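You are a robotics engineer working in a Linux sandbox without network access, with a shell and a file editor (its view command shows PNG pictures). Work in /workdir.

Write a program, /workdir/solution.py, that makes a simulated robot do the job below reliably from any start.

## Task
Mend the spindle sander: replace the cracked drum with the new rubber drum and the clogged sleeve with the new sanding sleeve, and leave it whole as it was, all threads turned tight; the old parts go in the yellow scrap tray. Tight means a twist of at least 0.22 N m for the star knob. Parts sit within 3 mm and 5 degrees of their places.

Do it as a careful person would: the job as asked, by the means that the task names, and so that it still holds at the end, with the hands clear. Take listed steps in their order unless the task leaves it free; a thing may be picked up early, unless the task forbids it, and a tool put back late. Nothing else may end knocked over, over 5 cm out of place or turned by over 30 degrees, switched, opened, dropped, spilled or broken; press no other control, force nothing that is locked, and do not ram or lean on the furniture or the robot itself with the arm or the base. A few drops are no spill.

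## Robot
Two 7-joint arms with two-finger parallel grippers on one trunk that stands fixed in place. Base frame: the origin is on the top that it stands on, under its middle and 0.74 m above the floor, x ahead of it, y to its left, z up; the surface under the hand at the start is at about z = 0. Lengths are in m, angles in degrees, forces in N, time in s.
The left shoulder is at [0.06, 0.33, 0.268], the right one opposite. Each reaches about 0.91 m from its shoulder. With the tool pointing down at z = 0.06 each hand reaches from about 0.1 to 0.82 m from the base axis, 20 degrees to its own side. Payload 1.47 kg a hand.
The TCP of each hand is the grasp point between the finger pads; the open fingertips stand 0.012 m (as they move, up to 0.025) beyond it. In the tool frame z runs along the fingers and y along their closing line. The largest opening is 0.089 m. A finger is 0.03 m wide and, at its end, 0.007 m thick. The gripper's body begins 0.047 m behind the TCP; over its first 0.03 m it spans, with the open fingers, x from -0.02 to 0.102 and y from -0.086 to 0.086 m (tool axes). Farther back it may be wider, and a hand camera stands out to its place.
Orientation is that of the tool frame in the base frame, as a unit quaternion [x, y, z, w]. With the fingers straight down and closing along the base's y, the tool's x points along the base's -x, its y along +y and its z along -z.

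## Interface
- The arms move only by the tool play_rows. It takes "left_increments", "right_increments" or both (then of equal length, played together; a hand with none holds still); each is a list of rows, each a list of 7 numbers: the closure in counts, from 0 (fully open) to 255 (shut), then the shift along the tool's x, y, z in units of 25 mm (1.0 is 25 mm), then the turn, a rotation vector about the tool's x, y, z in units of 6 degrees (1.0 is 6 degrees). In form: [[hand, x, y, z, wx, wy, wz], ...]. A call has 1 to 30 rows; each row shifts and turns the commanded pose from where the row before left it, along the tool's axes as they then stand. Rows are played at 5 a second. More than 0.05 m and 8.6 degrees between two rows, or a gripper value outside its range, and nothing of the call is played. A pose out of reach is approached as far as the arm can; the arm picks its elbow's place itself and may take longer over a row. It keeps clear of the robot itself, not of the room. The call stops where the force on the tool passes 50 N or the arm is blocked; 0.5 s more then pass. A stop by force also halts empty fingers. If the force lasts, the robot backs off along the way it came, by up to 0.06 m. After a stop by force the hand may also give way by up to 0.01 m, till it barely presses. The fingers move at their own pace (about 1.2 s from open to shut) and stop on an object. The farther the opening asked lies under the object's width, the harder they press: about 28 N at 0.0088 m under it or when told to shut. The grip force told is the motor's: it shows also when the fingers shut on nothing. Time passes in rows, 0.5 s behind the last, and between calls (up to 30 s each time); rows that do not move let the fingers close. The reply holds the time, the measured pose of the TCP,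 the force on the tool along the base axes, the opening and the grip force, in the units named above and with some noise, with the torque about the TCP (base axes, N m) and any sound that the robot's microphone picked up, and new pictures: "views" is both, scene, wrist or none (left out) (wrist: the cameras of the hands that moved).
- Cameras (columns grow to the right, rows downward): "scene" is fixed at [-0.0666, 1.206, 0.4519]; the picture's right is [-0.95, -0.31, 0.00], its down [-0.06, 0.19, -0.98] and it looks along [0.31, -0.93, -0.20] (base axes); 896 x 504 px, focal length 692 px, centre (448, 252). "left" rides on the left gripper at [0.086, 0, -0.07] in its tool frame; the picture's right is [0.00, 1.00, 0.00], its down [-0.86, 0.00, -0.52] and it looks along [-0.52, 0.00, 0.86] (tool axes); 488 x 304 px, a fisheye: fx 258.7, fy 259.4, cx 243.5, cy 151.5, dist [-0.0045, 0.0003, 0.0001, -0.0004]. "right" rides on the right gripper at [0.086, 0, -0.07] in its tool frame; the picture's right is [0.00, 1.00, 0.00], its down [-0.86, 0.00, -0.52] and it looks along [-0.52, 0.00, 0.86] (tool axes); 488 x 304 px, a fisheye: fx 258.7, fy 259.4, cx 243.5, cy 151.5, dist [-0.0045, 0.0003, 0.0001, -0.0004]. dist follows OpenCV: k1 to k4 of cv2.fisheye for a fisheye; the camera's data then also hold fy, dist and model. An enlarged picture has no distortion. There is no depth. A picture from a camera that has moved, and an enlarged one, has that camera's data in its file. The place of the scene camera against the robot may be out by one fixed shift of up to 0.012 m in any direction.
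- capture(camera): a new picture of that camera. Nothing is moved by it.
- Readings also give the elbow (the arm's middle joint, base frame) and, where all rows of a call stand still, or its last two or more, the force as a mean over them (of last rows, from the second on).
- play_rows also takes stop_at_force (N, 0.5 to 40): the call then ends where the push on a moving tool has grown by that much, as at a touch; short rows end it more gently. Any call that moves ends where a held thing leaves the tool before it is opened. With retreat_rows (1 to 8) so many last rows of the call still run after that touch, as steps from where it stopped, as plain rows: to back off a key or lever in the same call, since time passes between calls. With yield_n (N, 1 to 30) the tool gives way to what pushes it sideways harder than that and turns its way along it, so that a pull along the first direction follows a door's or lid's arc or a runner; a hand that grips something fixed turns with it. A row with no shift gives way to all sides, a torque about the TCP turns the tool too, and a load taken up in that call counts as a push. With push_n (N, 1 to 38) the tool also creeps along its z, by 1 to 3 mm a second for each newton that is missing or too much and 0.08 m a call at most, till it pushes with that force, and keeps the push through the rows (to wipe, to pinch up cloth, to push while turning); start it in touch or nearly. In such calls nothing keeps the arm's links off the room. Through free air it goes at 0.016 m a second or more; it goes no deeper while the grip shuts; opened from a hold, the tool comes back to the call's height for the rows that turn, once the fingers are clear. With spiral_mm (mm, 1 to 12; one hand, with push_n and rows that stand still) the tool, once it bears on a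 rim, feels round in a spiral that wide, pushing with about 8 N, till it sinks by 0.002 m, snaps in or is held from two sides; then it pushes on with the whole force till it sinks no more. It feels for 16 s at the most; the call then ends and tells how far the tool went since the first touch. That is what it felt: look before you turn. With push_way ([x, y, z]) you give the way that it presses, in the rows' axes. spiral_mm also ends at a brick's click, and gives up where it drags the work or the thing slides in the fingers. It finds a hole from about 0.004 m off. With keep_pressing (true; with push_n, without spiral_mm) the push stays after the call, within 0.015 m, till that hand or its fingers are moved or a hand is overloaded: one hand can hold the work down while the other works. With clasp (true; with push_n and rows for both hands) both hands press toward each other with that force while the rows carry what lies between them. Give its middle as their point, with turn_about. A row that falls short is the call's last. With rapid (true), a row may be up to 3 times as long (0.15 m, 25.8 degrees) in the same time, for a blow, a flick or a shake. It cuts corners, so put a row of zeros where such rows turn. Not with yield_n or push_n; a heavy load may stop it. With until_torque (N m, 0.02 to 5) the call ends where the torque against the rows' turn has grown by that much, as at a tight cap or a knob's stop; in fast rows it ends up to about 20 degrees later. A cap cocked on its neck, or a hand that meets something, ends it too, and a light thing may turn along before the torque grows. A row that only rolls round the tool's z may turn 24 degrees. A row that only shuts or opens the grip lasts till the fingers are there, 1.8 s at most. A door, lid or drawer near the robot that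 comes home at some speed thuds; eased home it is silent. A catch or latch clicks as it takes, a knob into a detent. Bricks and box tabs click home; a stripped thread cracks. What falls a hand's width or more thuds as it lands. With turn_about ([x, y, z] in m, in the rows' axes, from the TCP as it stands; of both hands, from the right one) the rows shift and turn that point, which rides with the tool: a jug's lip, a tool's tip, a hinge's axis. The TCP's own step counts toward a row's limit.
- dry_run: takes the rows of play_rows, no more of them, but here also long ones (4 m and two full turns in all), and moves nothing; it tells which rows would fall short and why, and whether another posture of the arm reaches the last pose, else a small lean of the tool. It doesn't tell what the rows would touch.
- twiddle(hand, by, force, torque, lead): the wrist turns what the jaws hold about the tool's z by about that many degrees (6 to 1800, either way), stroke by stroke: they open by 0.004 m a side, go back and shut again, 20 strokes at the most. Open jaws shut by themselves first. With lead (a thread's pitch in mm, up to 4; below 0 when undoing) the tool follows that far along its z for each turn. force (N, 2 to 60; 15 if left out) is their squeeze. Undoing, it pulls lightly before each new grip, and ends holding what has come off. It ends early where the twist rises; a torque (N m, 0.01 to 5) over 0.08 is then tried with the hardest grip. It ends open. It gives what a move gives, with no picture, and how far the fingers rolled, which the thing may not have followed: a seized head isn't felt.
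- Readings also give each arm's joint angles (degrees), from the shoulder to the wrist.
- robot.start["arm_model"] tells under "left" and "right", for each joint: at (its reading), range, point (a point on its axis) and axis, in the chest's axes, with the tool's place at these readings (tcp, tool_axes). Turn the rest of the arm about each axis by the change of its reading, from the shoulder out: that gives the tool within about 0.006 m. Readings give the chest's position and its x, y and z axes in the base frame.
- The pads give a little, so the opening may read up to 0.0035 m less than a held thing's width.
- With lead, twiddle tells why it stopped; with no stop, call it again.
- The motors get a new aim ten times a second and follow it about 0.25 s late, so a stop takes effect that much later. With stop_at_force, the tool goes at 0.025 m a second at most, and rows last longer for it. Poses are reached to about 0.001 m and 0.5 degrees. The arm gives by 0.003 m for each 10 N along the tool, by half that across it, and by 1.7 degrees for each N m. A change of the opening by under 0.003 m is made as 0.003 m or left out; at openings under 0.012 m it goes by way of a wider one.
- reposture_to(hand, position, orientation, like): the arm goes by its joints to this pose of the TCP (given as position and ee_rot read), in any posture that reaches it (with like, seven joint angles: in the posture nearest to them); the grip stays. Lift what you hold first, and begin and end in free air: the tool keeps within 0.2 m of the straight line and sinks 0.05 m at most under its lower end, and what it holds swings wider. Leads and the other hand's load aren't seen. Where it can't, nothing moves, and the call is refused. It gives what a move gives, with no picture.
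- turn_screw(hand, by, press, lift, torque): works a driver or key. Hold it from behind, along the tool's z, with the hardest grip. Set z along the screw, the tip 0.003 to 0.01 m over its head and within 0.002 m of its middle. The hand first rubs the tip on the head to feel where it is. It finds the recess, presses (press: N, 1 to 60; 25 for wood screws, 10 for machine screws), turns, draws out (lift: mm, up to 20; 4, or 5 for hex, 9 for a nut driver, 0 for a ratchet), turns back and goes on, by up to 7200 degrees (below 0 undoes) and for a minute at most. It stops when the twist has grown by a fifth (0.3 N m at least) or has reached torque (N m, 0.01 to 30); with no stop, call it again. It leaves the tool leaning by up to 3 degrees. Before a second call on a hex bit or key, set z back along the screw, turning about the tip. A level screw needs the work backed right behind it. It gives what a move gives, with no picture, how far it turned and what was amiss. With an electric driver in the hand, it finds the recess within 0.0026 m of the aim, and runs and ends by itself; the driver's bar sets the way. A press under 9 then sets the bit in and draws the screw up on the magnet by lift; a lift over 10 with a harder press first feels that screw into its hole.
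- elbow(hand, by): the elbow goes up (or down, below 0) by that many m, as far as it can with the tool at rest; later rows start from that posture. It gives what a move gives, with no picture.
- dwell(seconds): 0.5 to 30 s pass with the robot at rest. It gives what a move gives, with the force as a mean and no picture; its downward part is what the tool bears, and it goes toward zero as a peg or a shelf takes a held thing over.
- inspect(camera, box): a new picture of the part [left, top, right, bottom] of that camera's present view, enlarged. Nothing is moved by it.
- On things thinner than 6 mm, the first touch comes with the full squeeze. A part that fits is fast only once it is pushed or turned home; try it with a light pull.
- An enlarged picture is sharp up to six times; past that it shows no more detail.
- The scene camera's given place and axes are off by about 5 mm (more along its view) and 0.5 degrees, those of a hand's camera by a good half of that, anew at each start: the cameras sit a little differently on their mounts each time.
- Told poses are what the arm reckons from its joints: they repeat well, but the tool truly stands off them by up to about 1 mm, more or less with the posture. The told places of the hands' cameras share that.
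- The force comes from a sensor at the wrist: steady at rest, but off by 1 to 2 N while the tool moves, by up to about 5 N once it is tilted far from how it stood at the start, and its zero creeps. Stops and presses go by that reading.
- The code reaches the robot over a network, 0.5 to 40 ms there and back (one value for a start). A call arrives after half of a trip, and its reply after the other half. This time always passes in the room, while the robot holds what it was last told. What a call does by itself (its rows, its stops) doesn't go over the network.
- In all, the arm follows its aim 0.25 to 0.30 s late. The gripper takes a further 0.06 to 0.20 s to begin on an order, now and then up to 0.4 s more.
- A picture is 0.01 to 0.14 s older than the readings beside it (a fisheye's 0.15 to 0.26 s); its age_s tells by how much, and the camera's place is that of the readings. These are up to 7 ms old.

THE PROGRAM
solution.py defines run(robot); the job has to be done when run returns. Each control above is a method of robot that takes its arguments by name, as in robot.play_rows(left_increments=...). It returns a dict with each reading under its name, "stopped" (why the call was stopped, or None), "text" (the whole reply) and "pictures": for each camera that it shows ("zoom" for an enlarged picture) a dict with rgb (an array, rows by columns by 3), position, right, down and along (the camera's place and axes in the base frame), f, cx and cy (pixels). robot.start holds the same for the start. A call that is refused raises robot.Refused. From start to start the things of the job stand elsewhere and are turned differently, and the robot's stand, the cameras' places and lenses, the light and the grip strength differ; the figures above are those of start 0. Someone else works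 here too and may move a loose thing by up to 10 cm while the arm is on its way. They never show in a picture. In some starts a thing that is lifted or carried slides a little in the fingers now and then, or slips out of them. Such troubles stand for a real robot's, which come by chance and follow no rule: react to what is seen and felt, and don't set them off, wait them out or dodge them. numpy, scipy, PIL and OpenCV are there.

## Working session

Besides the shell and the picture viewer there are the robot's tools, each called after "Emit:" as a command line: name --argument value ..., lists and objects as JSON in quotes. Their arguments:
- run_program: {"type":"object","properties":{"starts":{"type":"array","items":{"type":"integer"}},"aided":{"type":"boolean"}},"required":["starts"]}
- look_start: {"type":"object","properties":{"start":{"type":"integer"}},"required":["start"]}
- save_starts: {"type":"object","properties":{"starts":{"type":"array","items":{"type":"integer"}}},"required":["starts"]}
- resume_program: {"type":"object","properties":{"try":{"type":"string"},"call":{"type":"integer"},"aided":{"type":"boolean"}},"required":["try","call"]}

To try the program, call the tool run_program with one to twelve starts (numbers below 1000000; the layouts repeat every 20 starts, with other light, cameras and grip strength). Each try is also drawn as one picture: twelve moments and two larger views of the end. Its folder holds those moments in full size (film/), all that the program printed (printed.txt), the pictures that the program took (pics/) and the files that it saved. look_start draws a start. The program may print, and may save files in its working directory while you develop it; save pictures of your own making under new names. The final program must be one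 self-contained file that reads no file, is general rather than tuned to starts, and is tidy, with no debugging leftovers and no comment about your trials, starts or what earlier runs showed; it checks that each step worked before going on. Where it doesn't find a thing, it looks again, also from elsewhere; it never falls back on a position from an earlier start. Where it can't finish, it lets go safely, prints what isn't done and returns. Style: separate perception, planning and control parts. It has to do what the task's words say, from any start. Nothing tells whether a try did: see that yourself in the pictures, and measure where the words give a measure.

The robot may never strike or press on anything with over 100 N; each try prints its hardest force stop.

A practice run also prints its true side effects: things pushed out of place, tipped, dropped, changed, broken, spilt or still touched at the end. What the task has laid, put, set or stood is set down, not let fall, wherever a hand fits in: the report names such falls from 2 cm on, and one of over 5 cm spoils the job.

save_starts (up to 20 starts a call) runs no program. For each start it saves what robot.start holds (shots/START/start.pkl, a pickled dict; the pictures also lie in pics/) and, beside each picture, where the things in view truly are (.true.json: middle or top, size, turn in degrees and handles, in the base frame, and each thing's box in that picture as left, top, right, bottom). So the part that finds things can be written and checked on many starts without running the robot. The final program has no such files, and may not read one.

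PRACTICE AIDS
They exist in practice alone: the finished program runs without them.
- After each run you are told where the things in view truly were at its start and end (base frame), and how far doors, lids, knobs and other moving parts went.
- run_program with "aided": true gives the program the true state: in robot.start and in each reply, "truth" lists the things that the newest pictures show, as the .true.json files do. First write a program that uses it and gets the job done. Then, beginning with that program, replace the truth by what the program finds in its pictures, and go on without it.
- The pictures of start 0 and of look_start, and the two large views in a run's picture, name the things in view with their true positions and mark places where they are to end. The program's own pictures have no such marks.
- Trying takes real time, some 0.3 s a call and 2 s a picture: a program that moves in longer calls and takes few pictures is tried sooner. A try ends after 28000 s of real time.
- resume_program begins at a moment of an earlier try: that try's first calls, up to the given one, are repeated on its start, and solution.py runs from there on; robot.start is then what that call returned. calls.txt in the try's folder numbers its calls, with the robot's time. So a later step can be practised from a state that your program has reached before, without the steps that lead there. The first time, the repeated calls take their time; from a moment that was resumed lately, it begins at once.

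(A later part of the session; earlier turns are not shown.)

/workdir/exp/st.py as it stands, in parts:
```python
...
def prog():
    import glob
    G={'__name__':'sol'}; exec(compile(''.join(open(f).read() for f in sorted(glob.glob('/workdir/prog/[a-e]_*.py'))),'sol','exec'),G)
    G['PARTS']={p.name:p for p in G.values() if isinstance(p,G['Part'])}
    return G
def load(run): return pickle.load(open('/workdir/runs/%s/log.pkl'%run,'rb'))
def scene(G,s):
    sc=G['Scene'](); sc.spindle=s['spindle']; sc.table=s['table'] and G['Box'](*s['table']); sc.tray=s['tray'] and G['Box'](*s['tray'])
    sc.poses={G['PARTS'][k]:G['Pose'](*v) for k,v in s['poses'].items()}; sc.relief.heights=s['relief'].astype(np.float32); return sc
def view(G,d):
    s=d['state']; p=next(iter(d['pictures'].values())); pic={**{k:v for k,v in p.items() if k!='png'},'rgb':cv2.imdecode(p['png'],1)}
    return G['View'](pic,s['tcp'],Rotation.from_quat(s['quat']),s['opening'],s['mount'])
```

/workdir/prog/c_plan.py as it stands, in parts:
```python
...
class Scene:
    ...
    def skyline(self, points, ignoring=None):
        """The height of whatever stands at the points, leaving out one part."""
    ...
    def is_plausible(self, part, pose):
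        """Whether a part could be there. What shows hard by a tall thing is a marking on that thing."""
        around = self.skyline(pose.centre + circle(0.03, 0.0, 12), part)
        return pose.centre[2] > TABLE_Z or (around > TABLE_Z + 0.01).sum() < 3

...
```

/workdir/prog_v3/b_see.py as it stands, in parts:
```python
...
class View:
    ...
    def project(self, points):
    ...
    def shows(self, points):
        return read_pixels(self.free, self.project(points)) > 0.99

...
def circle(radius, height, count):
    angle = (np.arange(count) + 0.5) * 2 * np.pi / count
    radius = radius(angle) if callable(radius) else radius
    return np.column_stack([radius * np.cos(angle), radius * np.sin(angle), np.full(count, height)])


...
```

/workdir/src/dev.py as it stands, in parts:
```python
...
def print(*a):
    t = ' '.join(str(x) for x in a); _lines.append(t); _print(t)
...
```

Emit:
run_program --starts '[80,81,82,83,84,85]' --aided true

```text
start 80: the program ran to its end; ended at 1130 s after 746 calls; force stops 0; side effects: none; picture: runs/024_start80/film.png
truly, at the start (base frame, m): new rubber drum middle [0.224, 0.23, 0.03], turned -46.0 degrees; new sanding sleeve middle [0.341, 0.321, 0.03], turned -59.0 degrees; clamp washer middle [0.265, 0.03, 0.17], turned -90.0 degrees; star knob middle [0.265, 0.03, 0.189], turned -90.0 degrees; clogged sleeve middle [0.265, 0.03, 0.134], turned -90.0 degrees; yellow scrap tray top [0.27, -0.225, 0.004], turned -90.0 degrees; leaflet middle [0.53, -0.147, 0.133], turned -103.0 degrees; spindle sander middle [0.27, 0.03, 0.093], turned -90.0 degrees
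truly, at the end (base frame, m): new rubber drum middle [0.265, 0.03, 0.134], turned -143.0 degrees; new sanding sleeve middle [0.265, 0.03, 0.134], turned -111.0 degrees; clamp washer middle [0.265, 0.03, 0.17], turned 50.0 degrees; star knob middle [0.265, 0.03, 0.189], turned 106.0 degrees; cracked drum middle [0.291, -0.256, 0.034], turned -133.0 degrees; clogged sleeve middle [0.29, -0.177, 0.034], turned -54.0 degrees; yellow scrap tray top [0.27, -0.225, 0.004], turned -90.0 degrees; yellow scrap tray middle [0.27, -0.225, 0.018], turned -90.0 degrees; leaflet middle [0.53, -0.147, 0.133], turned -103.0 degrees; spindle sander middle [0.27, 0.03, 0.093], turned -90.0 degrees
INJECT [('clamp washer', 1, [0.51]), ('clogged sleeve', 0, [0.82])]
   FOUND #31 new sanding sleeve [0.342 0.316 0.03 ] tilt 0 true ([0.341, 0.321, 0.03], 0)
Done: find the sander, the tray and the new parts
Done: take off the star knob
Done: take off the clamp washer
Trying again: INJECTED drop of clogged sleeve
Backing out: the clogged sleeve has left the fingers
   FOUND #199 clogged sleeve [0.429 0.199 0.022] tilt 90 true ([0.429, 0.204, 0.021], 90)
   FOUND #250 clogged sleeve [ 0.202 -0.051  0.13 ] tilt 0 true ([0.202, -0.051, 0.13], 0)
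   FOUND #288 clogged sleeve [ 0.29  -0.177  0.034] tilt 0 true ([0.29, -0.177, 0.034], 0)
Done: put the clogged sleeve in the tray
Done: put the cracked drum in the tray
Done: fit the new rubber drum
Done: fit the new sanding sleeve
Trying again: INJECTED drop of clamp washer
Backing out: the clamp washer has left the fingers
   FOUND #396 clamp washer [ 0.121 -0.032  0.006] tilt 0 true ([0.121, -0.031, 0.006], 0)
Trying again: no hand can get at the clamp washer
Trying again: the clamp washer is nowhere to be seen
   FOUND #581 clamp washer [ 0.121 -0.031  0.006] tilt 0 true ([0.121, -0.031, 0.006], 0)
   FOUND #628 clamp washer [0.306 0.089 0.106] tilt 0 true ([0.306, 0.089, 0.106], 0)
   FOUND #666 clamp washer [0.265 0.03  0.17 ] tilt 0 true ([0.265, 0.03, 0.17], 0)
Done: refit the clamp washer
Done: screw the star knob on tight
Done: see that both old parts are in the tray

start 81: the program ran to its end; ended at 2134 s after 1427 calls; force stops 0; side effects: none; picture: runs/024_start81/film.png
truly, at the start (base frame, m): new rubber drum middle [0.197, 0.162, 0.03], turned 147.0 degrees; new sanding sleeve middle [0.341, 0.257, 0.03], turned -122.0 degrees; clamp washer middle [0.265, -0.07, 0.17], turned -90.0 degrees; star knob middle [0.265, -0.07, 0.189], turned -90.0 degrees; clogged sleeve middle [0.265, -0.07, 0.134], turned -90.0 degrees; yellow scrap tray top [0.27, -0.325, 0.004], turned -90.0 degrees; spindle sander middle [0.27, -0.07, 0.093], turned -90.0 degrees; leaflet middle [0.596, -0.217, 0.133], turned -91.0 degrees; yellow scrap tray middle [0.27, -0.325, 0.018], turned -90.0 degrees
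truly, at the end (base frame, m): new rubber drum middle [0.265, -0.07, 0.134], turned 102.0 degrees; new sanding sleeve middle [0.11, 0.009, 0.021], turned -172.0 degrees; clamp washer middle [0.322, -0.156, 0.106], turned -80.0 degrees; star knob middle [0.305, -0.013, 0.113], turned -7.0 degrees; cracked drum middle [0.303, -0.367, 0.034], turned -147.0 degrees; clogged sleeve middle [0.288, -0.287, 0.034], turned -131.0 degrees; yellow scrap tray top [0.27, -0.325, 0.004], turned -90.0 degrees; spindle sander middle [0.27, -0.07, 0.093], turned -90.0 degrees
INJECT [('new rubber drum', 0, [0.51]), ('new sanding sleeve', 0, [0.2])]
   FOUND #33 new sanding sleeve [0.346 0.255 0.03 ] tilt 0 true ([0.341, 0.257, 0.03], 0)
   FOUND #58 new rubber drum [0.201 0.158 0.03 ] tilt 0 true ([0.197, 0.162, 0.03], 0)
Done: find the sander, the tray and the new parts
Done: take off the star knob
Done: take off the clamp washer
Done: put the clogged sleeve in the tray
Done: put the cracked drum in the tray
Trying again: INJECTED drop of new rubber drum
Backing out: the new rubber drum has left the fingers
   FOUND #279 new rubber drum [0.3   0.069 0.019] tilt 90 true ([0.3, 0.069, 0.018], 90)
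Trying again: the new rubber drum has left the fingers
   FOUND #331 new rubber drum [0.294 0.061 0.019] tilt 90 true ([0.293, 0.061, 0.018], 90)
   FOUND #372 new rubber drum [ 0.222 -0.011  0.119] tilt 90 true ([0.222, -0.011, 0.118], 90)
   FOUND #410 new rubber drum [ 0.223 -0.012  0.13 ] tilt 0 true ([0.222, -0.011, 0.13], 180)
   FOUND #445 new rubber drum [ 0.265 -0.07   0.133] tilt 0 true ([0.265, -0.07, 0.134], 180)
Done: fit the new rubber drum
Trying again: INJECTED drop of new sanding sleeve
Backing out: the new sanding sleeve has left the fingers
   FOUND #489 new sanding sleeve [0.11  0.009 0.022] tilt 90 true ([0.11, 0.009, 0.021], 90)
Trying again: no hand can get at the new sanding sleeve
Trying again: the new sanding sleeve is nowhere to be seen
   FOUND #694 new sanding sleeve [0.11  0.009 0.022] tilt 90 true ([0.11, 0.009, 0.021], 90)
Trying again: no hand can get at the new sanding sleeve
Trying again: the new sanding sleeve is nowhere to be seen
   FOUND #873 new sanding sleeve [0.11  0.009 0.022] tilt 90 true ([0.11, 0.009, 0.021], 90)
Trying again: no hand can get at the new sanding sleeve
   FOUND #1029 new sanding sleeve [ 0.24  -0.083  0.185] tilt 15 true ([0.11, 0.009, 0.021], 90)
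Trying again: the new sanding sleeve is not where it was expected
Trying again: the new sanding sleeve is nowhere to be seen
   FOUND #1221 new sanding sleeve [0.11  0.008 0.022] tilt 90 true ([0.11, 0.009, 0.021], 90)
Trying again: no hand can get at the new sanding sleeve
Trying again: the new sanding sleeve is nowhere to be seen
Giving up: 10 attempts were not enough
Not done: fit the new sanding sleeve; refit the clamp washer; screw the star knob on tight; see that both old parts are in the tray

start 82: the program ran to its end; ended at 885 s after 565 calls; force stops 0; side effects: none; picture: runs/024_start82/film.png
truly, at the start (base frame, m): new rubber drum middle [0.42, 0.014, 0.03], turned 163.0 degrees; new sanding sleeve middle [0.184, 0.211, 0.03], turned -57.0 degrees; clamp washer middle [0.265, -0.07, 0.17], turned -90.0 degrees; star knob middle [0.265, -0.07, 0.189], turned -90.0 degrees; clogged sleeve middle [0.265, -0.07, 0.134], turned -90.0 degrees; yellow scrap tray top [0.27, -0.325, 0.004], turned -90.0 degrees; spindle sander middle [0.27, -0.07, 0.093], turned -90.0 degrees; yellow scrap tray middle [0.27, -0.325, 0.018], turned -90.0 degrees; leaflet middle [0.53, -0.366, 0.133], turned -88.0 degrees
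truly, at the end (base frame, m): new rubber drum middle [0.265, -0.07, 0.134], turned 116.0 degrees; new sanding sleeve middle [0.265, -0.07, 0.134], turned -76.0 degrees; clamp washer middle [0.265, -0.07, 0.17], turned -92.0 degrees; star knob middle [0.265, -0.07, 0.189], turned 98.0 degrees; cracked drum middle [0.292, -0.273, 0.034], turned -127.0 degrees; clogged sleeve middle [0.302, -0.353, 0.034], turned 10.0 degrees; yellow scrap tray top [0.27, -0.325, 0.004], turned -90.0 degrees; yellow scrap tray middle [0.27, -0.325, 0.018], turned -90.0 degrees; leaflet middle [0.53, -0.366, 0.133], turned -88.0 degrees; spindle sander middle [0.27, -0.07, 0.093], turned -90.0 degrees
INJECT [('clogged sleeve', 0, [0.26]), ('new rubber drum', 0, [0.77])]
   FOUND #31 new sanding sleeve [0.186 0.208 0.03 ] tilt 0 true ([0.184, 0.211, 0.03], 0)
   FOUND #53 new rubber drum [0.422 0.01  0.03 ] tilt 0 true ([0.42, 0.014, 0.03], 0)
Done: find the sander, the tray and the new parts
Done: take off the star knob
Done: take off the clamp washer
Trying again: INJECTED drop of clogged sleeve
Backing out: the clogged sleeve has left the fingers
   FOUND #216 clogged sleeve [0.346 0.092 0.022] tilt 90 true ([0.344, 0.096, 0.021], 90)
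   FOUND #274 clogged sleeve [ 0.323 -0.154  0.122] tilt 90 true ([0.323, -0.153, 0.121], 90)
   FOUND #314 clogged sleeve [ 0.305 -0.01   0.13 ] tilt 0 true ([0.305, -0.009, 0.13], 0)
   FOUND #344 clogged sleeve [ 0.302 -0.354  0.034] tilt 0 true ([0.302, -0.353, 0.034], 0)
Done: put the clogged sleeve in the tray
Done: put the cracked drum in the tray
Trying again: INJECTED drop of new rubber drum
Backing out: the new rubber drum has left the fingers
   FOUND #402 new rubber drum [ 0.404 -0.106  0.03 ] tilt 0 true ([0.404, -0.107, 0.03], 0)
   FOUND #437 new rubber drum [ 0.265 -0.07   0.134] tilt 0 true ([0.265, -0.07, 0.134], 0)
Done: fit the new rubber drum
Done: fit the new sanding sleeve
Done: refit the clamp washer
Done: screw the star knob on tight
Done: see that both old parts are in the tray

start 83: the program ran to its end; ended at 716 s after 468 calls; force stops 0; side effects: none; picture: runs/024_start83/film.png
truly, at the start (base frame, m): new rubber drum middle [0.374, 0.276, 0.03], turned 75.0 degrees; new sanding sleeve middle [0.191, 0.287, 0.03], turned -52.0 degrees; clamp washer middle [0.215, 0.08, 0.17], turned -90.0 degrees; star knob middle [0.215, 0.08, 0.189], turned -90.0 degrees; clogged sleeve middle [0.215, 0.08, 0.134], turned -90.0 degrees; yellow scrap tray top [0.22, -0.175, 0.004], turned -90.0 degrees; oil can middle [0.58, 0.521, 0.093], turned -70.0 degrees; spindle sander middle [0.22, 0.08, 0.093], turned -90.0 degrees
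truly, at the end (base frame, m): new sanding sleeve middle [0.215, 0.08, 0.134], turned -105.0 degrees; clamp washer middle [0.214, 0.08, 0.17], turned 71.0 degrees; star knob middle [0.215, 0.08, 0.189], turned 117.0 degrees; cracked drum middle [0.254, -0.223, 0.034], turned -131.0 degrees; clogged sleeve middle [0.241, -0.144, 0.034], turned -144.0 degrees; yellow scrap tray top [0.22, -0.175, 0.004], turned -90.0 degrees; yellow scrap tray middle [0.22, -0.175, 0.018], turned -90.0 degrees; leaflet middle [0.461, -0.233, 0.133], turned -99.0 degrees; spindle sander middle [0.22, 0.08, 0.093], turned -90.0 degrees
INJECT [('clamp washer', 1, [0.67]), ('clamp washer', 0, [0.7])]
   FOUND #32 new sanding sleeve [0.191 0.286 0.03 ] tilt 0 true ([0.191, 0.287, 0.03], 0)
   FOUND #59 new rubber drum [0.374 0.275 0.03 ] tilt 0 true ([0.374, 0.276, 0.03], 0)
Done: find the sander, the tray and the new parts
Done: take off the star knob
Trying again: INJECTED drop of clamp washer
Backing out: the clamp washer has left the fingers
   FOUND #208 clamp washer [0.36  0.174 0.006] tilt 0 true ([0.36, 0.175, 0.006], 0)
Done: take off the clamp washer
Done: put the clogged sleeve in the tray
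Done: put the cracked drum in the tray
Done: fit the new rubber drum
Done: fit the new sanding sleeve
Trying again: INJECTED drop of clamp washer
Backing out: the clamp washer has left the fingers
   FOUND #346 clamp washer [0.247 0.241 0.006] tilt 0 true ([0.248, 0.241, 0.006], 0)
   FOUND #383 clamp washer [0.215 0.08  0.17 ] tilt 0 true ([0.214, 0.08, 0.17], 0)
Done: refit the clamp washer
Done: screw the star knob on tight
Done: see that both old parts are in the tray

start 84: the program ran to its end; ended at 2126 s after 1886 calls; force stops 0; side effects: none; picture: runs/024_start84/film.png
truly, at the start (base frame, m): new rubber drum middle [0.447, 0.276, 0.03], turned 65.0 degrees; new sanding sleeve middle [0.32, 0.392, 0.03], turned 124.0 degrees; clamp washer middle [0.265, 0.13, 0.17], turned -90.0 degrees; star knob middle [0.265, 0.13, 0.189], turned -90.0 degrees; clogged sleeve middle [0.265, 0.13, 0.134], turned -90.0 degrees; yellow scrap tray top [0.27, -0.125, 0.004], turned -90.0 degrees; spindle sander middle [0.27, 0.13, 0.093], turned -90.0 degrees; leaflet middle [0.604, -0.04, 0.133], turned -92.0 degrees; yellow scrap tray middle [0.27, -0.125, 0.018], turned -90.0 degrees
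truly, at the end (base frame, m): new rubber drum middle [0.265, 0.13, 0.134], turned -120.0 degrees; new sanding sleeve middle [0.045, 0.226, 0.021], turned -100.0 degrees; clamp washer middle [0.326, 0.047, 0.106], turned -71.0 degrees; star knob middle [0.205, 0.044, 0.113], turned 40.0 degrees; cracked drum middle [0.237, -0.108, 0.034], turned -104.0 degrees; clogged sleeve middle [0.292, -0.155, 0.034], turned -119.0 degrees; yellow scrap tray top [0.27, -0.125, 0.004], turned -90.0 degrees; spindle sander middle [0.27, 0.13, 0.093], turned -90.0 degrees; long side board middle [0.235, -0.706, 0.031], turned 0.0 degrees; long side board middle [0.235, -0.752, 0.031], turned 0.0 degrees; long side board middle [0.235, -0.798, 0.031], turned 0.0 degrees
INJECT [('clamp washer', 1, [0.37]), ('new sanding sleeve', 0, [0.75])]
   FOUND #35 new sanding sleeve [0.317 0.391 0.03 ] tilt 0 true ([0.32, 0.392, 0.03], 0)
Done: find the sander, the tray and the new parts
Done: take off the star knob
Done: take off the clamp washer
Done: put the clogged sleeve in the tray
Done: put the cracked drum in the tray
Trying again: the left hand was stopped on its way (stopped in row 11 (left hand): the held thing left the tool; the commanded pose is now the measured one)
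Backing out: the new rubber drum has left the fingers
   FOUND #250 new rubber drum [0.383 0.263 0.019] tilt 90 true ([0.383, 0.263, 0.018], 90)
   FOUND #293 new rubber drum [0.329 0.219 0.119] tilt 90 true ([0.329, 0.22, 0.118], 90)
   FOUND #330 new rubber drum [0.33  0.163 0.13 ] tilt 0 true ([0.33, 0.163, 0.13], 180)
   FOUND #365 new rubber drum [0.265 0.13  0.134] tilt 0 true ([0.265, 0.13, 0.134], 180)
Done: fit the new rubber drum
Trying again: the new sanding sleeve is not where it was expected
   FOUND #388 new sanding sleeve [0.403 0.425 0.03 ] tilt 0 true ([0.403, 0.425, 0.03], 0)
Trying again: INJECTED drop of new sanding sleeve
Backing out: the new sanding sleeve has left the fingers
   FOUND #420 new sanding sleeve [0.454 0.014 0.022] tilt 90 true ([0.453, 0.014, 0.021], 90)
Trying again: the left hand was stopped on its way (stopped in row 27 (left hand): the held thing left the tool; the commanded pose is now the measured one)
Backing out: the new sanding sleeve has left the fingers
Trying again: the new sanding sleeve is nowhere to be seen
Trying again: the new sanding sleeve is nowhere to be seen
Trying again: the new sanding sleeve is nowhere to be seen
Trying again: the new sanding sleeve is nowhere to be seen
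Trying again: the new sanding sleeve is nowhere to be seen
Trying again: the new sanding sleeve is nowhere to be seen
Trying again: the new sanding sleeve is nowhere to be seen
Giving up: 10 attempts were not enough
Not done: fit the new sanding sleeve; refit the clamp washer; screw the star knob on tight; see that both old parts are in the tray

start 85: the program ran to its end; ended at 472 s after 376 calls; force stops 0; side effects: none; picture: runs/024_start85/film.png
truly, at the start (base frame, m): new rubber drum middle [0.292, 0.209, 0.03], turned -128.0 degrees; new sanding sleeve middle [0.182, 0.276, 0.03], turned 88.0 degrees; clamp washer middle [0.265, 0.03, 0.17], turned -90.0 degrees; star knob middle [0.265, 0.03, 0.189], turned -90.0 degrees; clogged sleeve middle [0.265, 0.03, 0.134], turned -90.0 degrees; yellow scrap tray top [0.27, -0.225, 0.004], turned -90.0 degrees; leaflet middle [0.545, -0.123, 0.133], turned -101.0 degrees; spindle sander middle [0.27, 0.03, 0.093], turned -90.0 degrees; yellow scrap tray middle [0.27, -0.225, 0.018], turned -90.0 degrees
truly, at the end (base frame, m): new rubber drum middle [0.292, 0.209, 0.03], turned -128.0 degrees; new sanding sleeve middle [0.182, 0.276, 0.03], turned 88.0 degrees; clamp washer middle [0.302, 0.088, 0.106], turned -90.0 degrees; star knob middle [0.283, -0.056, 0.113], turned -9.0 degrees; cracked drum middle [0.266, 0.03, 0.134], turned -90.0 degrees; clogged sleeve middle [0.193, 0.062, 0.13], turned 176.0 degrees; yellow scrap tray top [0.27, -0.225, 0.004], turned -90.0 degrees; spindle sander middle [0.27, 0.03, 0.093], turned -90.0 degrees; yellow scrap tray middle [0.27, -0.225, 0.018], turned -90.0 degrees; leaflet middle [0.545, -0.123, 0.133], turned -101.0 degrees
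INJECT [('cracked drum', 0, [0.45]), ('clogged sleeve', 0, [0.81])]
   FOUND #32 new sanding sleeve [0.182 0.275 0.03 ] tilt 0 true ([0.182, 0.276, 0.03], 0)
   FOUND #56 new rubber drum [0.291 0.209 0.03 ] tilt 0 true ([0.292, 0.209, 0.03], 0)
Done: find the sander, the tray and the new parts
Done: take off the star knob
Done: take off the clamp washer
Trying again: INJECTED drop of clogged sleeve
Backing out: the clogged sleeve has left the fingers
   FOUND #214 clogged sleeve [ 0.146 -0.06   0.022] tilt 90 true ([0.146, -0.059, 0.021], 90)
   FOUND #272 clogged sleeve [0.202 0.086 0.122] tilt 90 true ([0.202, 0.086, 0.121], 90)
Trying again: the right hand was stopped on its way (right hand out of reach, approached as far as the arm can)
Trying again: the right hand was stopped on its way (right hand out of reach, approached as far as the arm can)
Trying again: the right hand was stopped on its way (right hand out of reach, approached as far as the arm can)
Trying again: the right hand was stopped on its way (right hand out of reach, approached as far as the arm can)
Trying again: the right hand was stopped on its way (right hand out of reach, approached as far as the arm can)
Trying again: the right hand was stopped on its way (right hand out of reach, approached as far as the arm can)
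Trying again: the right hand was stopped on its way (right hand out of reach, approached as far as the arm can)
Giving up: 10 attempts were not enough
Not done: put the clogged sleeve in the tray; put the cracked drum in the tray; fit the new rubber drum; fit the new sanding sleeve; refit the clamp washer; screw the star knob on tight; see that both old parts are in the tray
```

```bash
cd /workdir && a=$(grep -n "FOUND #272" runs/024_start85/log.txt | cut -d: -f1); sed -n "$a,$((a+62))p" runs/024_start85/log.txt | grep -v "  T \|inspect" | sed -e 's/play_ro//; s/ F\[[^]]*\] M\[[^]]*\]//; s/, /,/g; s/  */ /g' | cut -c1-330 | awk '!/dry/ || c++<5' | head -40
```

```text
 FOUND #272 clogged sleeve [0.202 0.086 0.122] tilt 90 true ([0.202,0.086,0.121],90)
 #273 dry {'right hand would fall short': 'row 4,5,6,7 (row 4: the arm would meet the other arm; short by 0.011 m and 20.0 degrees; no clear posture reaches 
 #274 dry {'right hand would fall short': 'row 4,5,6,7 (row 4: the arm would meet the other arm; short by 0.008 m and 15.0 degrees; no clear posture reaches 
 #275 dry {'right hand would fall short': 'row 3,4,5,6 (row 3: the arm would meet the other arm; short by 0.005 m and 5.0 degrees; no clear posture reaches t
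 #276 dry {'right hand would fall short': 'row 4,5,6,7 (row 4: the arm would meet the other arm; short by 0.002 m and 3.0 degrees; no clear posture reaches t
 #277 dry {'right hand would fall short': 'row 4,5,6,7 (row 4: the arm would meet the other arm; short by 0.011 m and 20.0 degrees; no clear posture reaches 
 #279 r t399 p[0.2011,0.0857,0.2504] yaw-109 o0.0659 g0 J[53,-6,16,120,2,66,-1] 
 #280 r t403 p[0.2015,0.0858,0.2203] yaw-40 o0.0659 g0 J[59,-8,3,129,24,56,-91] 
 #282 r t405 p[0.2023,0.086,0.1824] yaw-40 o0.0659 g0 J[59,-5,3,133,26,50,-93] 
 #284 r t406 p[0.2023,0.0861,0.1824] yaw-39 o0.0659 g0 J[59,-5,3,132,26,50,-94] 
 #285 r {'stop_at_force': 4} t409 p[0.2021,0.0863,0.1328] yaw-39 o0.0659 g0 J[59,0,4,136,29,43,-98] 
 #286 r t411 p[0.2022,0.0861,0.1329] yaw-39 o0.0420 g12 J[59,0,4,136,29,43,-98] 
 #287 r {'stop_at_force': 15} t412 p[0.2022,0.0863,0.1423] yaw-39 o0.0420 g12 J[59,-1,4,135,28,44,-97] 
 #290 r t416 p[0.1917,0.0623,0.162] yaw-20 o0.0420 g13 J[79,12,17,123,-50,83,-37] 
 #292 r t418 p[0.1926,0.0625,0.162] yaw-20 o0.0420 g12 J[79,12,17,123,-50,83,-37] 
 #293 r {'stop_at_force': 4} t419 p[0.1922,0.0624,0.144] yaw-20 o0.0420 g13 J[79,15,17,123,-51,82,-35] 
 #294 r {'stop_at_force': 3} t421 p[0.1924,0.0625,0.1374] yaw-20 o0.0420 g12 J[79,15,17,123,-52,81,-34] stopped in row 6 (right hand): the force on the tool changed by as much as was asked; the commanded pose now l 
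 #295 r t422 p[0.1924,0.0625,0.1374] yaw-20 o0.0604 g0 J[79,15,17,123,-52,81,-34] 
 #296 r t424 p[0.1916,0.0625,0.1974] yaw-20 o0.0604 g0 J[78,9,19,122,-49,86,-41] 
 #298 r t426 p[0.1917,0.0625,0.1973] yaw-20 o0.0883 g0 J[78,9,18,122,-49,86,-41] 
 #300 r t427 p[0.193,0.062,0.2313] yaw-33 o0.0883 g0 J[75,8,17,112,-38,92,-42] {'right hand out of reach,approached as far as the arm can': 'row 5 (row 5: the arm would meet the other arm; short by 0.005 m and 5.0 degrees)'}
Trying again: the right hand was stopped on its way (right hand out of reach,approached as far as the arm can)
 #301 r t428 p[0.193,0.0621,0.2314] yaw-33 o0.0883 g0 J[75,8,17,112,-38,92,-42] 
 #302 r {'stop_at_force': 15} t430 p[0.1937,0.062,0.2661] yaw-33 o0.0883 g0 J[75,6,18,109,-38,96,-45] {'right hand out of reach,approached as far as the arm can': 'row 8 (row 8: the arm would meet the other arm; short by 0.005 m and 0.0 degrees)'}
 #303 r {'stop_at_force': 8} t431 p[0.1938,0.062,0.2651] yaw-50 o0.0883 g0 J[76,6,17,109,-38,95,-21] 
 #304 r {'stop_at_force': 15} t432 p[0.1936,0.0621,0.265] yaw-50 o0.0883 g0 J[76,6,17,109,-38,95,-21] {'right hand out of reach,approached as far as the arm can': 'row 1 (row 1: the arm would meet the other arm; short by 0.004 m and 0.0 degrees)'}
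 #305 r t432 p[0.1936,0.0621,0.265] yaw-50 o0.0883 g0 J[76,6,17,109,-38,95,-21] 
 #307 r t433 p[0.1936,0.0621,0.265] yaw-50 o0.0883 g0 J[76,6,17,109,-38,95,-21] 
 #309 r t434 p[0.1936,0.0621,0.265] yaw-50 o0.0883 g0 J[76,6,17,109,-38,95,-21] 
 #311 r t435 p[0.1936,0.0621,0.265] yaw-50 o0.0883 g0 J[76,6,17,109,-38,95,-21] 
 #312 r t435 p[0.1936,0.0621,0.265] yaw-50 o0.0883 g0 J[76,6,17,109,-38,95,-21] {'right hand out of reach,approached as far as the arm can': 'row 1 (row 1: the arm would meet the other arm; short by 0.029 m and 0.0 degrees)'}
Trying again: the right hand was stopped on its way (right hand out of reach,approached as far as the arm can)
 #313 r t436 p[0.1936,0.0621,0.265] yaw-50 o0.0883 g0 J[76,6,17,109,-38,95,-21] 
 #314 r {'stop_at_force': 15} t437 p[0.1936,0.0621,0.265] yaw-50 o0.0883 g0 J[76,6,17,109,-38,95,-21] {'right hand out of reach,approached as far as the arm can': 'row 1 (row 1: the arm would meet the other arm; short by 0.005 m and 0.0 degrees)'}
 #315 r {'stop_at_force': 8} t438 p[0.1941,0.0619,0.2651] yaw-71 o0.0883 g0 J[76,6,16,109,-38,95,2] 
 #316 r {'stop_at_force': 15} t438 p[0.1939,0.0621,0.2652] yaw-70 o0.0883 g0 J[76,6,16,109,-38,95,2] {'right hand out of reach,approached as far as the arm can': 'row 1 (row 1: the arm would meet the other arm; short by 0.005 m and 0.0 degrees)'}
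 #317 r t439 p[0.1939,0.0621,0.2652] yaw-70 o0.0883 g0 J[76,6,16,109,-38,95,2] 
 #319 r t440 p[0.1939,0.0621,0.2652] yaw-70 o0.0883 g0 J[76,6,16,109,-38,95,2] 
 #321 r t441 p[0.1939,0.0621,0.2652] yaw-70 o0.0883 g0 J[76,6,16,109,-38,95,2] 
 #323 r t441 p[0.1939,0.0621,0.2652] yaw-70 o0.0883 g0 J[76,6,16,109,-38,95,2] 
```

```bash
cd /workdir && a=$(grep -n "FOUND #489" runs/024_start81/log.txt | cut -d: -f1); sed -n "$a,$((a+75))p" runs/024_start81/log.txt | grep -v "  T \|inspect" | sed -e 's/play_ro//; s/ F\[[^]]*\] M\[[^]]*\]//; s/, /,/g; s/  */ /g' | cut -c1-260 | awk '/no hand/{print; exit} !/dry/ || c++%6==0' | head -30; echo; a=$(grep -n "FOUND #420" runs/024_start84/log.txt | cut -d: -f1); sed -n "$a,$((a+75))p" runs/024_start84/log.txt | grep -v "inspect\|dry" | sed -e 's/play_ro//; s/ F\[[^]]*\] M\[[^]]*\]//; s/, /,/g; s/  */ /g' | cut -c1-180 | head -24
```

```text
 FOUND #489 new sanding sleeve [0.11 0.009 0.022] tilt 90 true ([0.11,0.009,0.021],90)
 #490 l t702 p[0.1098,0.0098,0.3796] yaw99 o0.0888 g0 J[60,-30,14,118,7,90,-8] 
 #491 l repostu t705 p[0.265,0.59,0.4201] yaw-128 o0.0888 g0 J[-51,-25,0,109,0,96,0] 
 #492 l t706 p[0.2648,0.5901,0.4199] yaw-128 o0.0888 g0 J[-51,-25,0,109,0,95,0] 
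 #493 r repostu t708 p[0.3692,-0.0997,0.4304] yaw180 o0.0884 g0 J[34,-14,1,98,0,95,36] 
 #494 r t710 p[0.3706,-0.0999,0.4294] yaw180 o0.0884 g0 J[34,-14,1,98,0,95,36] 
 #495 r repostu t712 p[0.2646,-0.5904,0.4198] yaw128 o0.0884 g0 J[-51,-25,0,109,0,95,0] 
 #496 r t713 p[0.2652,-0.5902,0.4201] yaw128 o0.0884 g0 J[-51,-25,0,109,0,95,0] 
 #497 l repostu t716 p[0.37,0.0995,0.4299] yaw-180 o0.0888 g0 J[34,-14,1,98,0,95,36] 
 #498 l t717 p[0.37,0.1,0.4301] yaw180 o0.0888 g0 J[34,-14,1,98,0,96,35] 
 #499 l repostu t720 p[0.2645,0.59,0.4201] yaw-129 o0.0888 g0 J[-51,-25,0,109,0,95,0] 
 #500 l t722 p[0.2656,0.59,0.42] yaw-128 o0.0888 g0 J[-51,-25,0,109,0,95,0] 
 #501 r repostu t724 p[0.3691,-0.0997,0.43] yaw180 o0.0884 g0 J[34,-14,2,99,0,95,36] 
 #502 r t725 p[0.3707,-0.1007,0.4302] yaw-180 o0.0884 g0 J[33,-14,2,98,0,96,35] 
Trying again: no hand can get at the new sanding sleeve

 FOUND #420 new sanding sleeve [0.454 0.014 0.022] tilt 90 true ([0.453,0.014,0.021],90)
 #421 l t597 p[0.4526,0.0146,0.3799] yaw141 o0.0886 g0 J[61,6,-24,84,2,89,-2] 
 #422 l repostu t600 p[0.2647,0.5896,0.4198] yaw-128 o0.0886 g0 J[-51,-25,0,109,0,95,0] 
 #423 l t601 p[0.265,0.5899,0.4197] yaw-128 o0.0886 g0 J[-51,-25,0,109,0,95,0] 
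 #424 r repostu t604 p[0.3697,-0.0998,0.43] yaw180 o0.0560 g0 J[34,-14,2,98,0,96,36] 
 #425 r t605 p[0.3704,-0.1004,0.4299] yaw180 o0.0560 g0 J[34,-14,2,99,0,95,36] 
 #426 r repostu t608 p[0.2649,-0.5904,0.42] yaw128 o0.0560 g0 J[-51,-25,0,109,0,95,0] 
 #427 r t609 p[0.2653,-0.5902,0.42] yaw128 o0.0560 g0 J[-51,-25,0,109,0,95,0] 
 #428 l repostu t611 p[0.37,0.0991,0.4302] yaw180 o0.0886 g0 J[34,-14,1,98,0,95,36] 
 #429 l t612 p[0.3697,0.1009,0.4301] yaw-180 o0.0886 g0 J[34,-14,1,98,0,96,36] 
 #431 l t614 p[0.3697,0.1009,0.4301] yaw-180 o0.0886 g0 J[34,-14,1,98,0,96,36] 
 #432 l t620 p[0.4441,0.0067,0.1206] yaw30 o0.0886 g0 J[40,12,3,121,-14,44,-96] 
 #434 l t622 p[0.4431,0.0087,0.0824] yaw30 o0.0886 g0 J[43,16,0,123,-15,38,-95] 
 #436 l t624 p[0.442,0.0082,0.0824] yaw30 o0.0886 g0 J[43,16,0,123,-15,38,-94] 
 #437 l {'stop_at_force': 4} t627 p[0.4425,0.0085,0.0312] yaw30 o0.0886 g0 J[43,22,-1,124,-17,31,-92] 
 #438 l t628 p[0.4425,0.0084,0.0314] yaw30 o0.0717 g10 J[43,22,-1,124,-17,31,-92] 
 T new sanding sleeve [0.453,0.015,0.021] yaw 71.0 tilt 90 in tool [-10.4 0.4 12.4]
 #439 l {'stop_at_force': 15} t630 p[0.4423,0.0087,0.0414] yaw30 o0.0717 g10 J[43,21,0,124,-17,32,-92] 
 T new sanding sleeve [0.453,0.015,0.031] yaw 71.0 tilt 90 in tool [-10.4 0. 12.4]
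 #441 l t636 p[0.2187,0.2163,0.1888] yaw172 o0.0675 g0 J[26,-49,4,160,7,77,18] stopped in row 27 (left hand): the held thing left the tool; the commanded pose is now the measured o
 T new sanding sleeve [0.046,0.227,0.022] yaw -99.0 tilt 90 in tool [-140.5 13.9 194.5]
Trying again: the left hand was stopped on its way (stopped in row 27 (left hand): the held thing left the tool; the commanded pose is now the measured one)
 #442 l {'stop_at_force': 15} t637 p[0.2185,0.2163,0.1987] yaw172 o0.0675 g0 J[26,-49,4,159,6,79,18] 
 T new sanding sleeve [0.045,0.226,0.021] yaw -100.0 tilt 90 in tool [-139.6 15.3 205.1]
```

```bash
cd /workdir && grep -n "capture" runs/024_start84/log.txt | awk -F'#' '{split($2,a," "); if (a[1]>442 && a[1]<640) printf a[1]" "}'; echo; python3 - <<'E'
from exp.st import *
G=prog(); L=load('024_start84'); part=G['NEW_SLEEVE']; ims=[]
t=L[450][5][part.name]; print(t)
for n,name,kw,tag,d,tr in L[443:640]:
    if name=='capture':
        v=view(G,d); p=np.array(t['centre']); px=v.project(p); sc=scene(G,d['state'])
        fr=Rotation.from_euler('ZYZ',[t['yaw'],90,0],degrees=True).as_matrix(); pose=G['Pose'](p,fr)
        print(n,d['state']['side'],d['state']['tcp'].round(2),px.round(),v.shows(p),'m %.2f'%G['match_of'](v,part,pose),'plaus',sc.is_plausible(part,pose), sc.skyline(p+G['circle'](0.03,0,12)).round(2) if v.shows(p) else '')
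        if v.shows(p) and len(ims)<4:
            im=v.rgb.astype(np.uint8).copy(); cv2.circle(im,tuple(px.astype(int).tolist()),25,(0,255,0),1); ims.append(im[...,::-1])
while len(ims)<4: ims.append(np.zeros_like(ims[0]))
cv2.imwrite('exp/o.png',np.vstack([np.hstack(ims[:2]),np.hstack(ims[2:])]))
E
```

```text
448 466 481 498 515 532 544 548 567 590 594 616 620 
{'name': 'new sanding sleeve', 'centre': [0.045, 0.226, 0.021], 'size': [0.044, 0.044, 0.059], 'yaw': -100.0, 'tilt': 90, 'foot_top_z': [-0.006, 0.048]}Traceback (most recent call last):
  File "<stdin>", line 8, in <module>
  File "sol", line 202, in shows
  File "sol", line 255, in read_pixels
TypeError: reshape() takes exactly 1 argument (0 given)
```

View /workdir/exp/o.png

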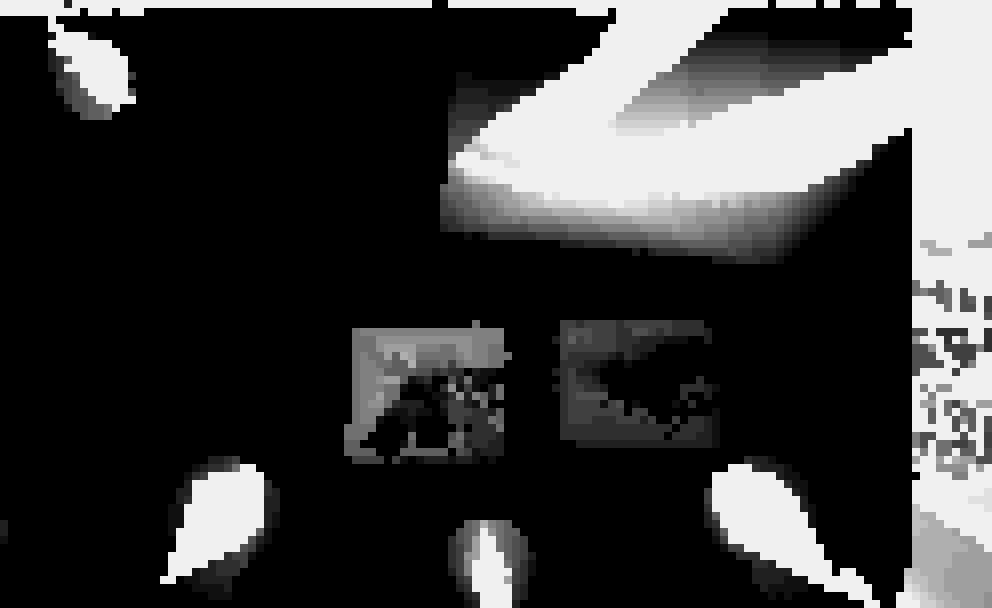

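```bash
cd /workdir && python3 - <<'E'
from exp.st import *
G=prog(); L=load('024_start84'); part=G['NEW_SLEEVE']; ims=[]
t=L[450][5][part.name]
for n,name,kw,tag,d,tr in L[443:640]:
    if name=='capture':
        v=view(G,d); p=np.array(t['centre']); px=v.project(p); sc=scene(G,d['state']); sh=v.shows(p[None])[0]
        fr=Rotation.from_euler('ZYZ',[t['yaw'],90,0],degrees=True).as_matrix(); pose=G['Pose'](p,fr)
        print(n,d['state']['side'],d['state']['tcp'].round(2),px.round(),sh,'m %.2f'%G['match_of'](v,part,pose),'plaus',sc.is_plausible(part,pose), 'bare',G['on_bare_surface'](v,part,pose))
a=[l for l in open('runs/024_start84/log.txt') if ' dry ' in l and 443<int(l.split('#')[1].split()[0])<640]
print(len(a)); print(''.join(x[:170]+'\n' for x in a[:3]))
E
```

```text
448 left [0.22 0.22 0.32] [299. 158.] True m 0.11 plaus True bare True
466 left [0.22 0.22 0.32] [335.  -3.] False m 0.22 plaus True bare True
481 left [0.22 0.22 0.32] [145. 116.] True m 0.30 plaus True bare True
498 left [0.37 0.1  0.43] [193. 195.] True m 0.05 plaus True bare True
515 left [0.3  0.12 0.43] [382.  51.] True m 0.39 plaus True bare True
532 left [0.38 0.36 0.43] [299. 199.] True m 0.08 plaus True bare True
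544 left [0.28 0.45 0.43] [385. -20.] False m 0.00 plaus True bare False
548 left [0.25 0.   0.43] [163. 166.] True m 0.34 plaus True bare True
567 right [ 0.37 -0.1   0.43] [121. 191.] False m 0.30 plaus True bare True
590 right [ 0.3  -0.12  0.43] [ 218. -147.] False m 0.00 plaus True bare False
594 right [ 0.38 -0.36  0.43] [ 52. 189.] True m 0.25 plaus True bare True
616 right [ 0.28 -0.45  0.43] [  85. -171.] False m 0.00 plaus True bare False
620 right [0.25 0.   0.43] [129. 135.] True m 0.34 plaus True bare True
30
  #458 dry {'left hand would fall short': "row 4, 5 (row 4: the arm would meet the robot's body; short by 0.033 m and 10.0 degrees; no clear posture reaches the 

  #460 dry {'left hand would fall short': "row 4, 5 (row 4: the arm would meet the robot's body; short by 0.013 m and 12.0 degrees; no clear posture reaches the 

  #462 dry {'left hand would fall short': "row 4, 5 (row 4: the arm would meet the robot's body; short by 0.018 m and 3.0 degrees; no clear posture reaches the l
```

```bash
cd /workdir && python3 - <<'E'
from exp.st import *
G=prog(); L=load('024_start84'); part=G['NEW_SLEEVE']; ims=[]
t=L[450][5][part.name]
for n in (448,481,515,548):
    v=view(G,L[n][4]); px=v.project(np.array(t['centre']))
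    im=v.rgb.astype(np.uint8).copy(); cv2.circle(im,tuple(px.astype(int).tolist()),28,(0,255,0),1); ims.append(im[...,::-1])
cv2.imwrite('exp/o.png',np.vstack([np.hstack(ims[:2]),np.hstack(ims[2:])]))
E
a=$(grep -n "#448 cap" runs/024_start84/log.txt | cut -d: -f1); sed -n "$a,$((a+20))p" runs/024_start84/log.txt | sed -e 's/play_ro//; s/ F\[[^]]*\] M\[[^]]*\]//; s/, /,/g; s/  */ /g' | cut -c1-120
```

```text
 #448 capture {'camera': 'left'}
 #449 inspect {'camera': 'left','box': [267,129,327,189]}
 #450 inspect {'camera': 'left','box': [266,127,326,187]}
 #451 inspect {'camera': 'left','box': [262,133,322,193]}
 #452 inspect {'camera': 'left','box': [262,133,322,193]}
 #453 inspect {'camera': 'left','box': [241,0,336,95]}
 #454 inspect {'camera': 'left','box': [219,0,353,134]}
 #455 inspect {'camera': 'left','box': [219,0,352,133]}
 #456 inspect {'camera': 'left','box': [240,0,334,94]}
 #457 l t654 p[0.2186,0.2162,0.3197] yaw145 o0.0886 g0 J[34,-57,1,144,0,93,0] 
 #458 dry {'left hand would fall short': "row 4,5 (row 4: the arm would meet the robot's body; short by 0.033 m and 10.0
 #459 l t655 p[0.2186,0.2162,0.3197] yaw145 o0.0886 g0 J[34,-57,1,144,0,93,0] 
 #460 dry {'left hand would fall short': "row 4,5 (row 4: the arm would meet the robot's body; short by 0.013 m and 12.0
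 #461 l t656 p[0.2186,0.2162,0.3197] yaw145 o0.0886 g0 J[34,-57,1,144,0,93,0] 
 #462 dry {'left hand would fall short': "row 4,5 (row 4: the arm would meet the robot's body; short by 0.018 m and 3.0 
 #463 l t656 p[0.2186,0.2162,0.3197] yaw145 o0.0886 g0 J[34,-57,1,144,0,93,0] 
 #465 l t660 p[0.219,0.2166,0.3201] yaw44 o0.0886 g0 J[69,-61,-17,143,-15,97,-76] 
 #466 capture {'camera': 'left'}
 #467 inspect {'camera': 'left','box': [302,0,363,61]}
 #468 inspect {'camera': 'left','box': [307,0,367,60]}
 #469 inspect {'camera': 'left','box': [296,0,358,62]}
```

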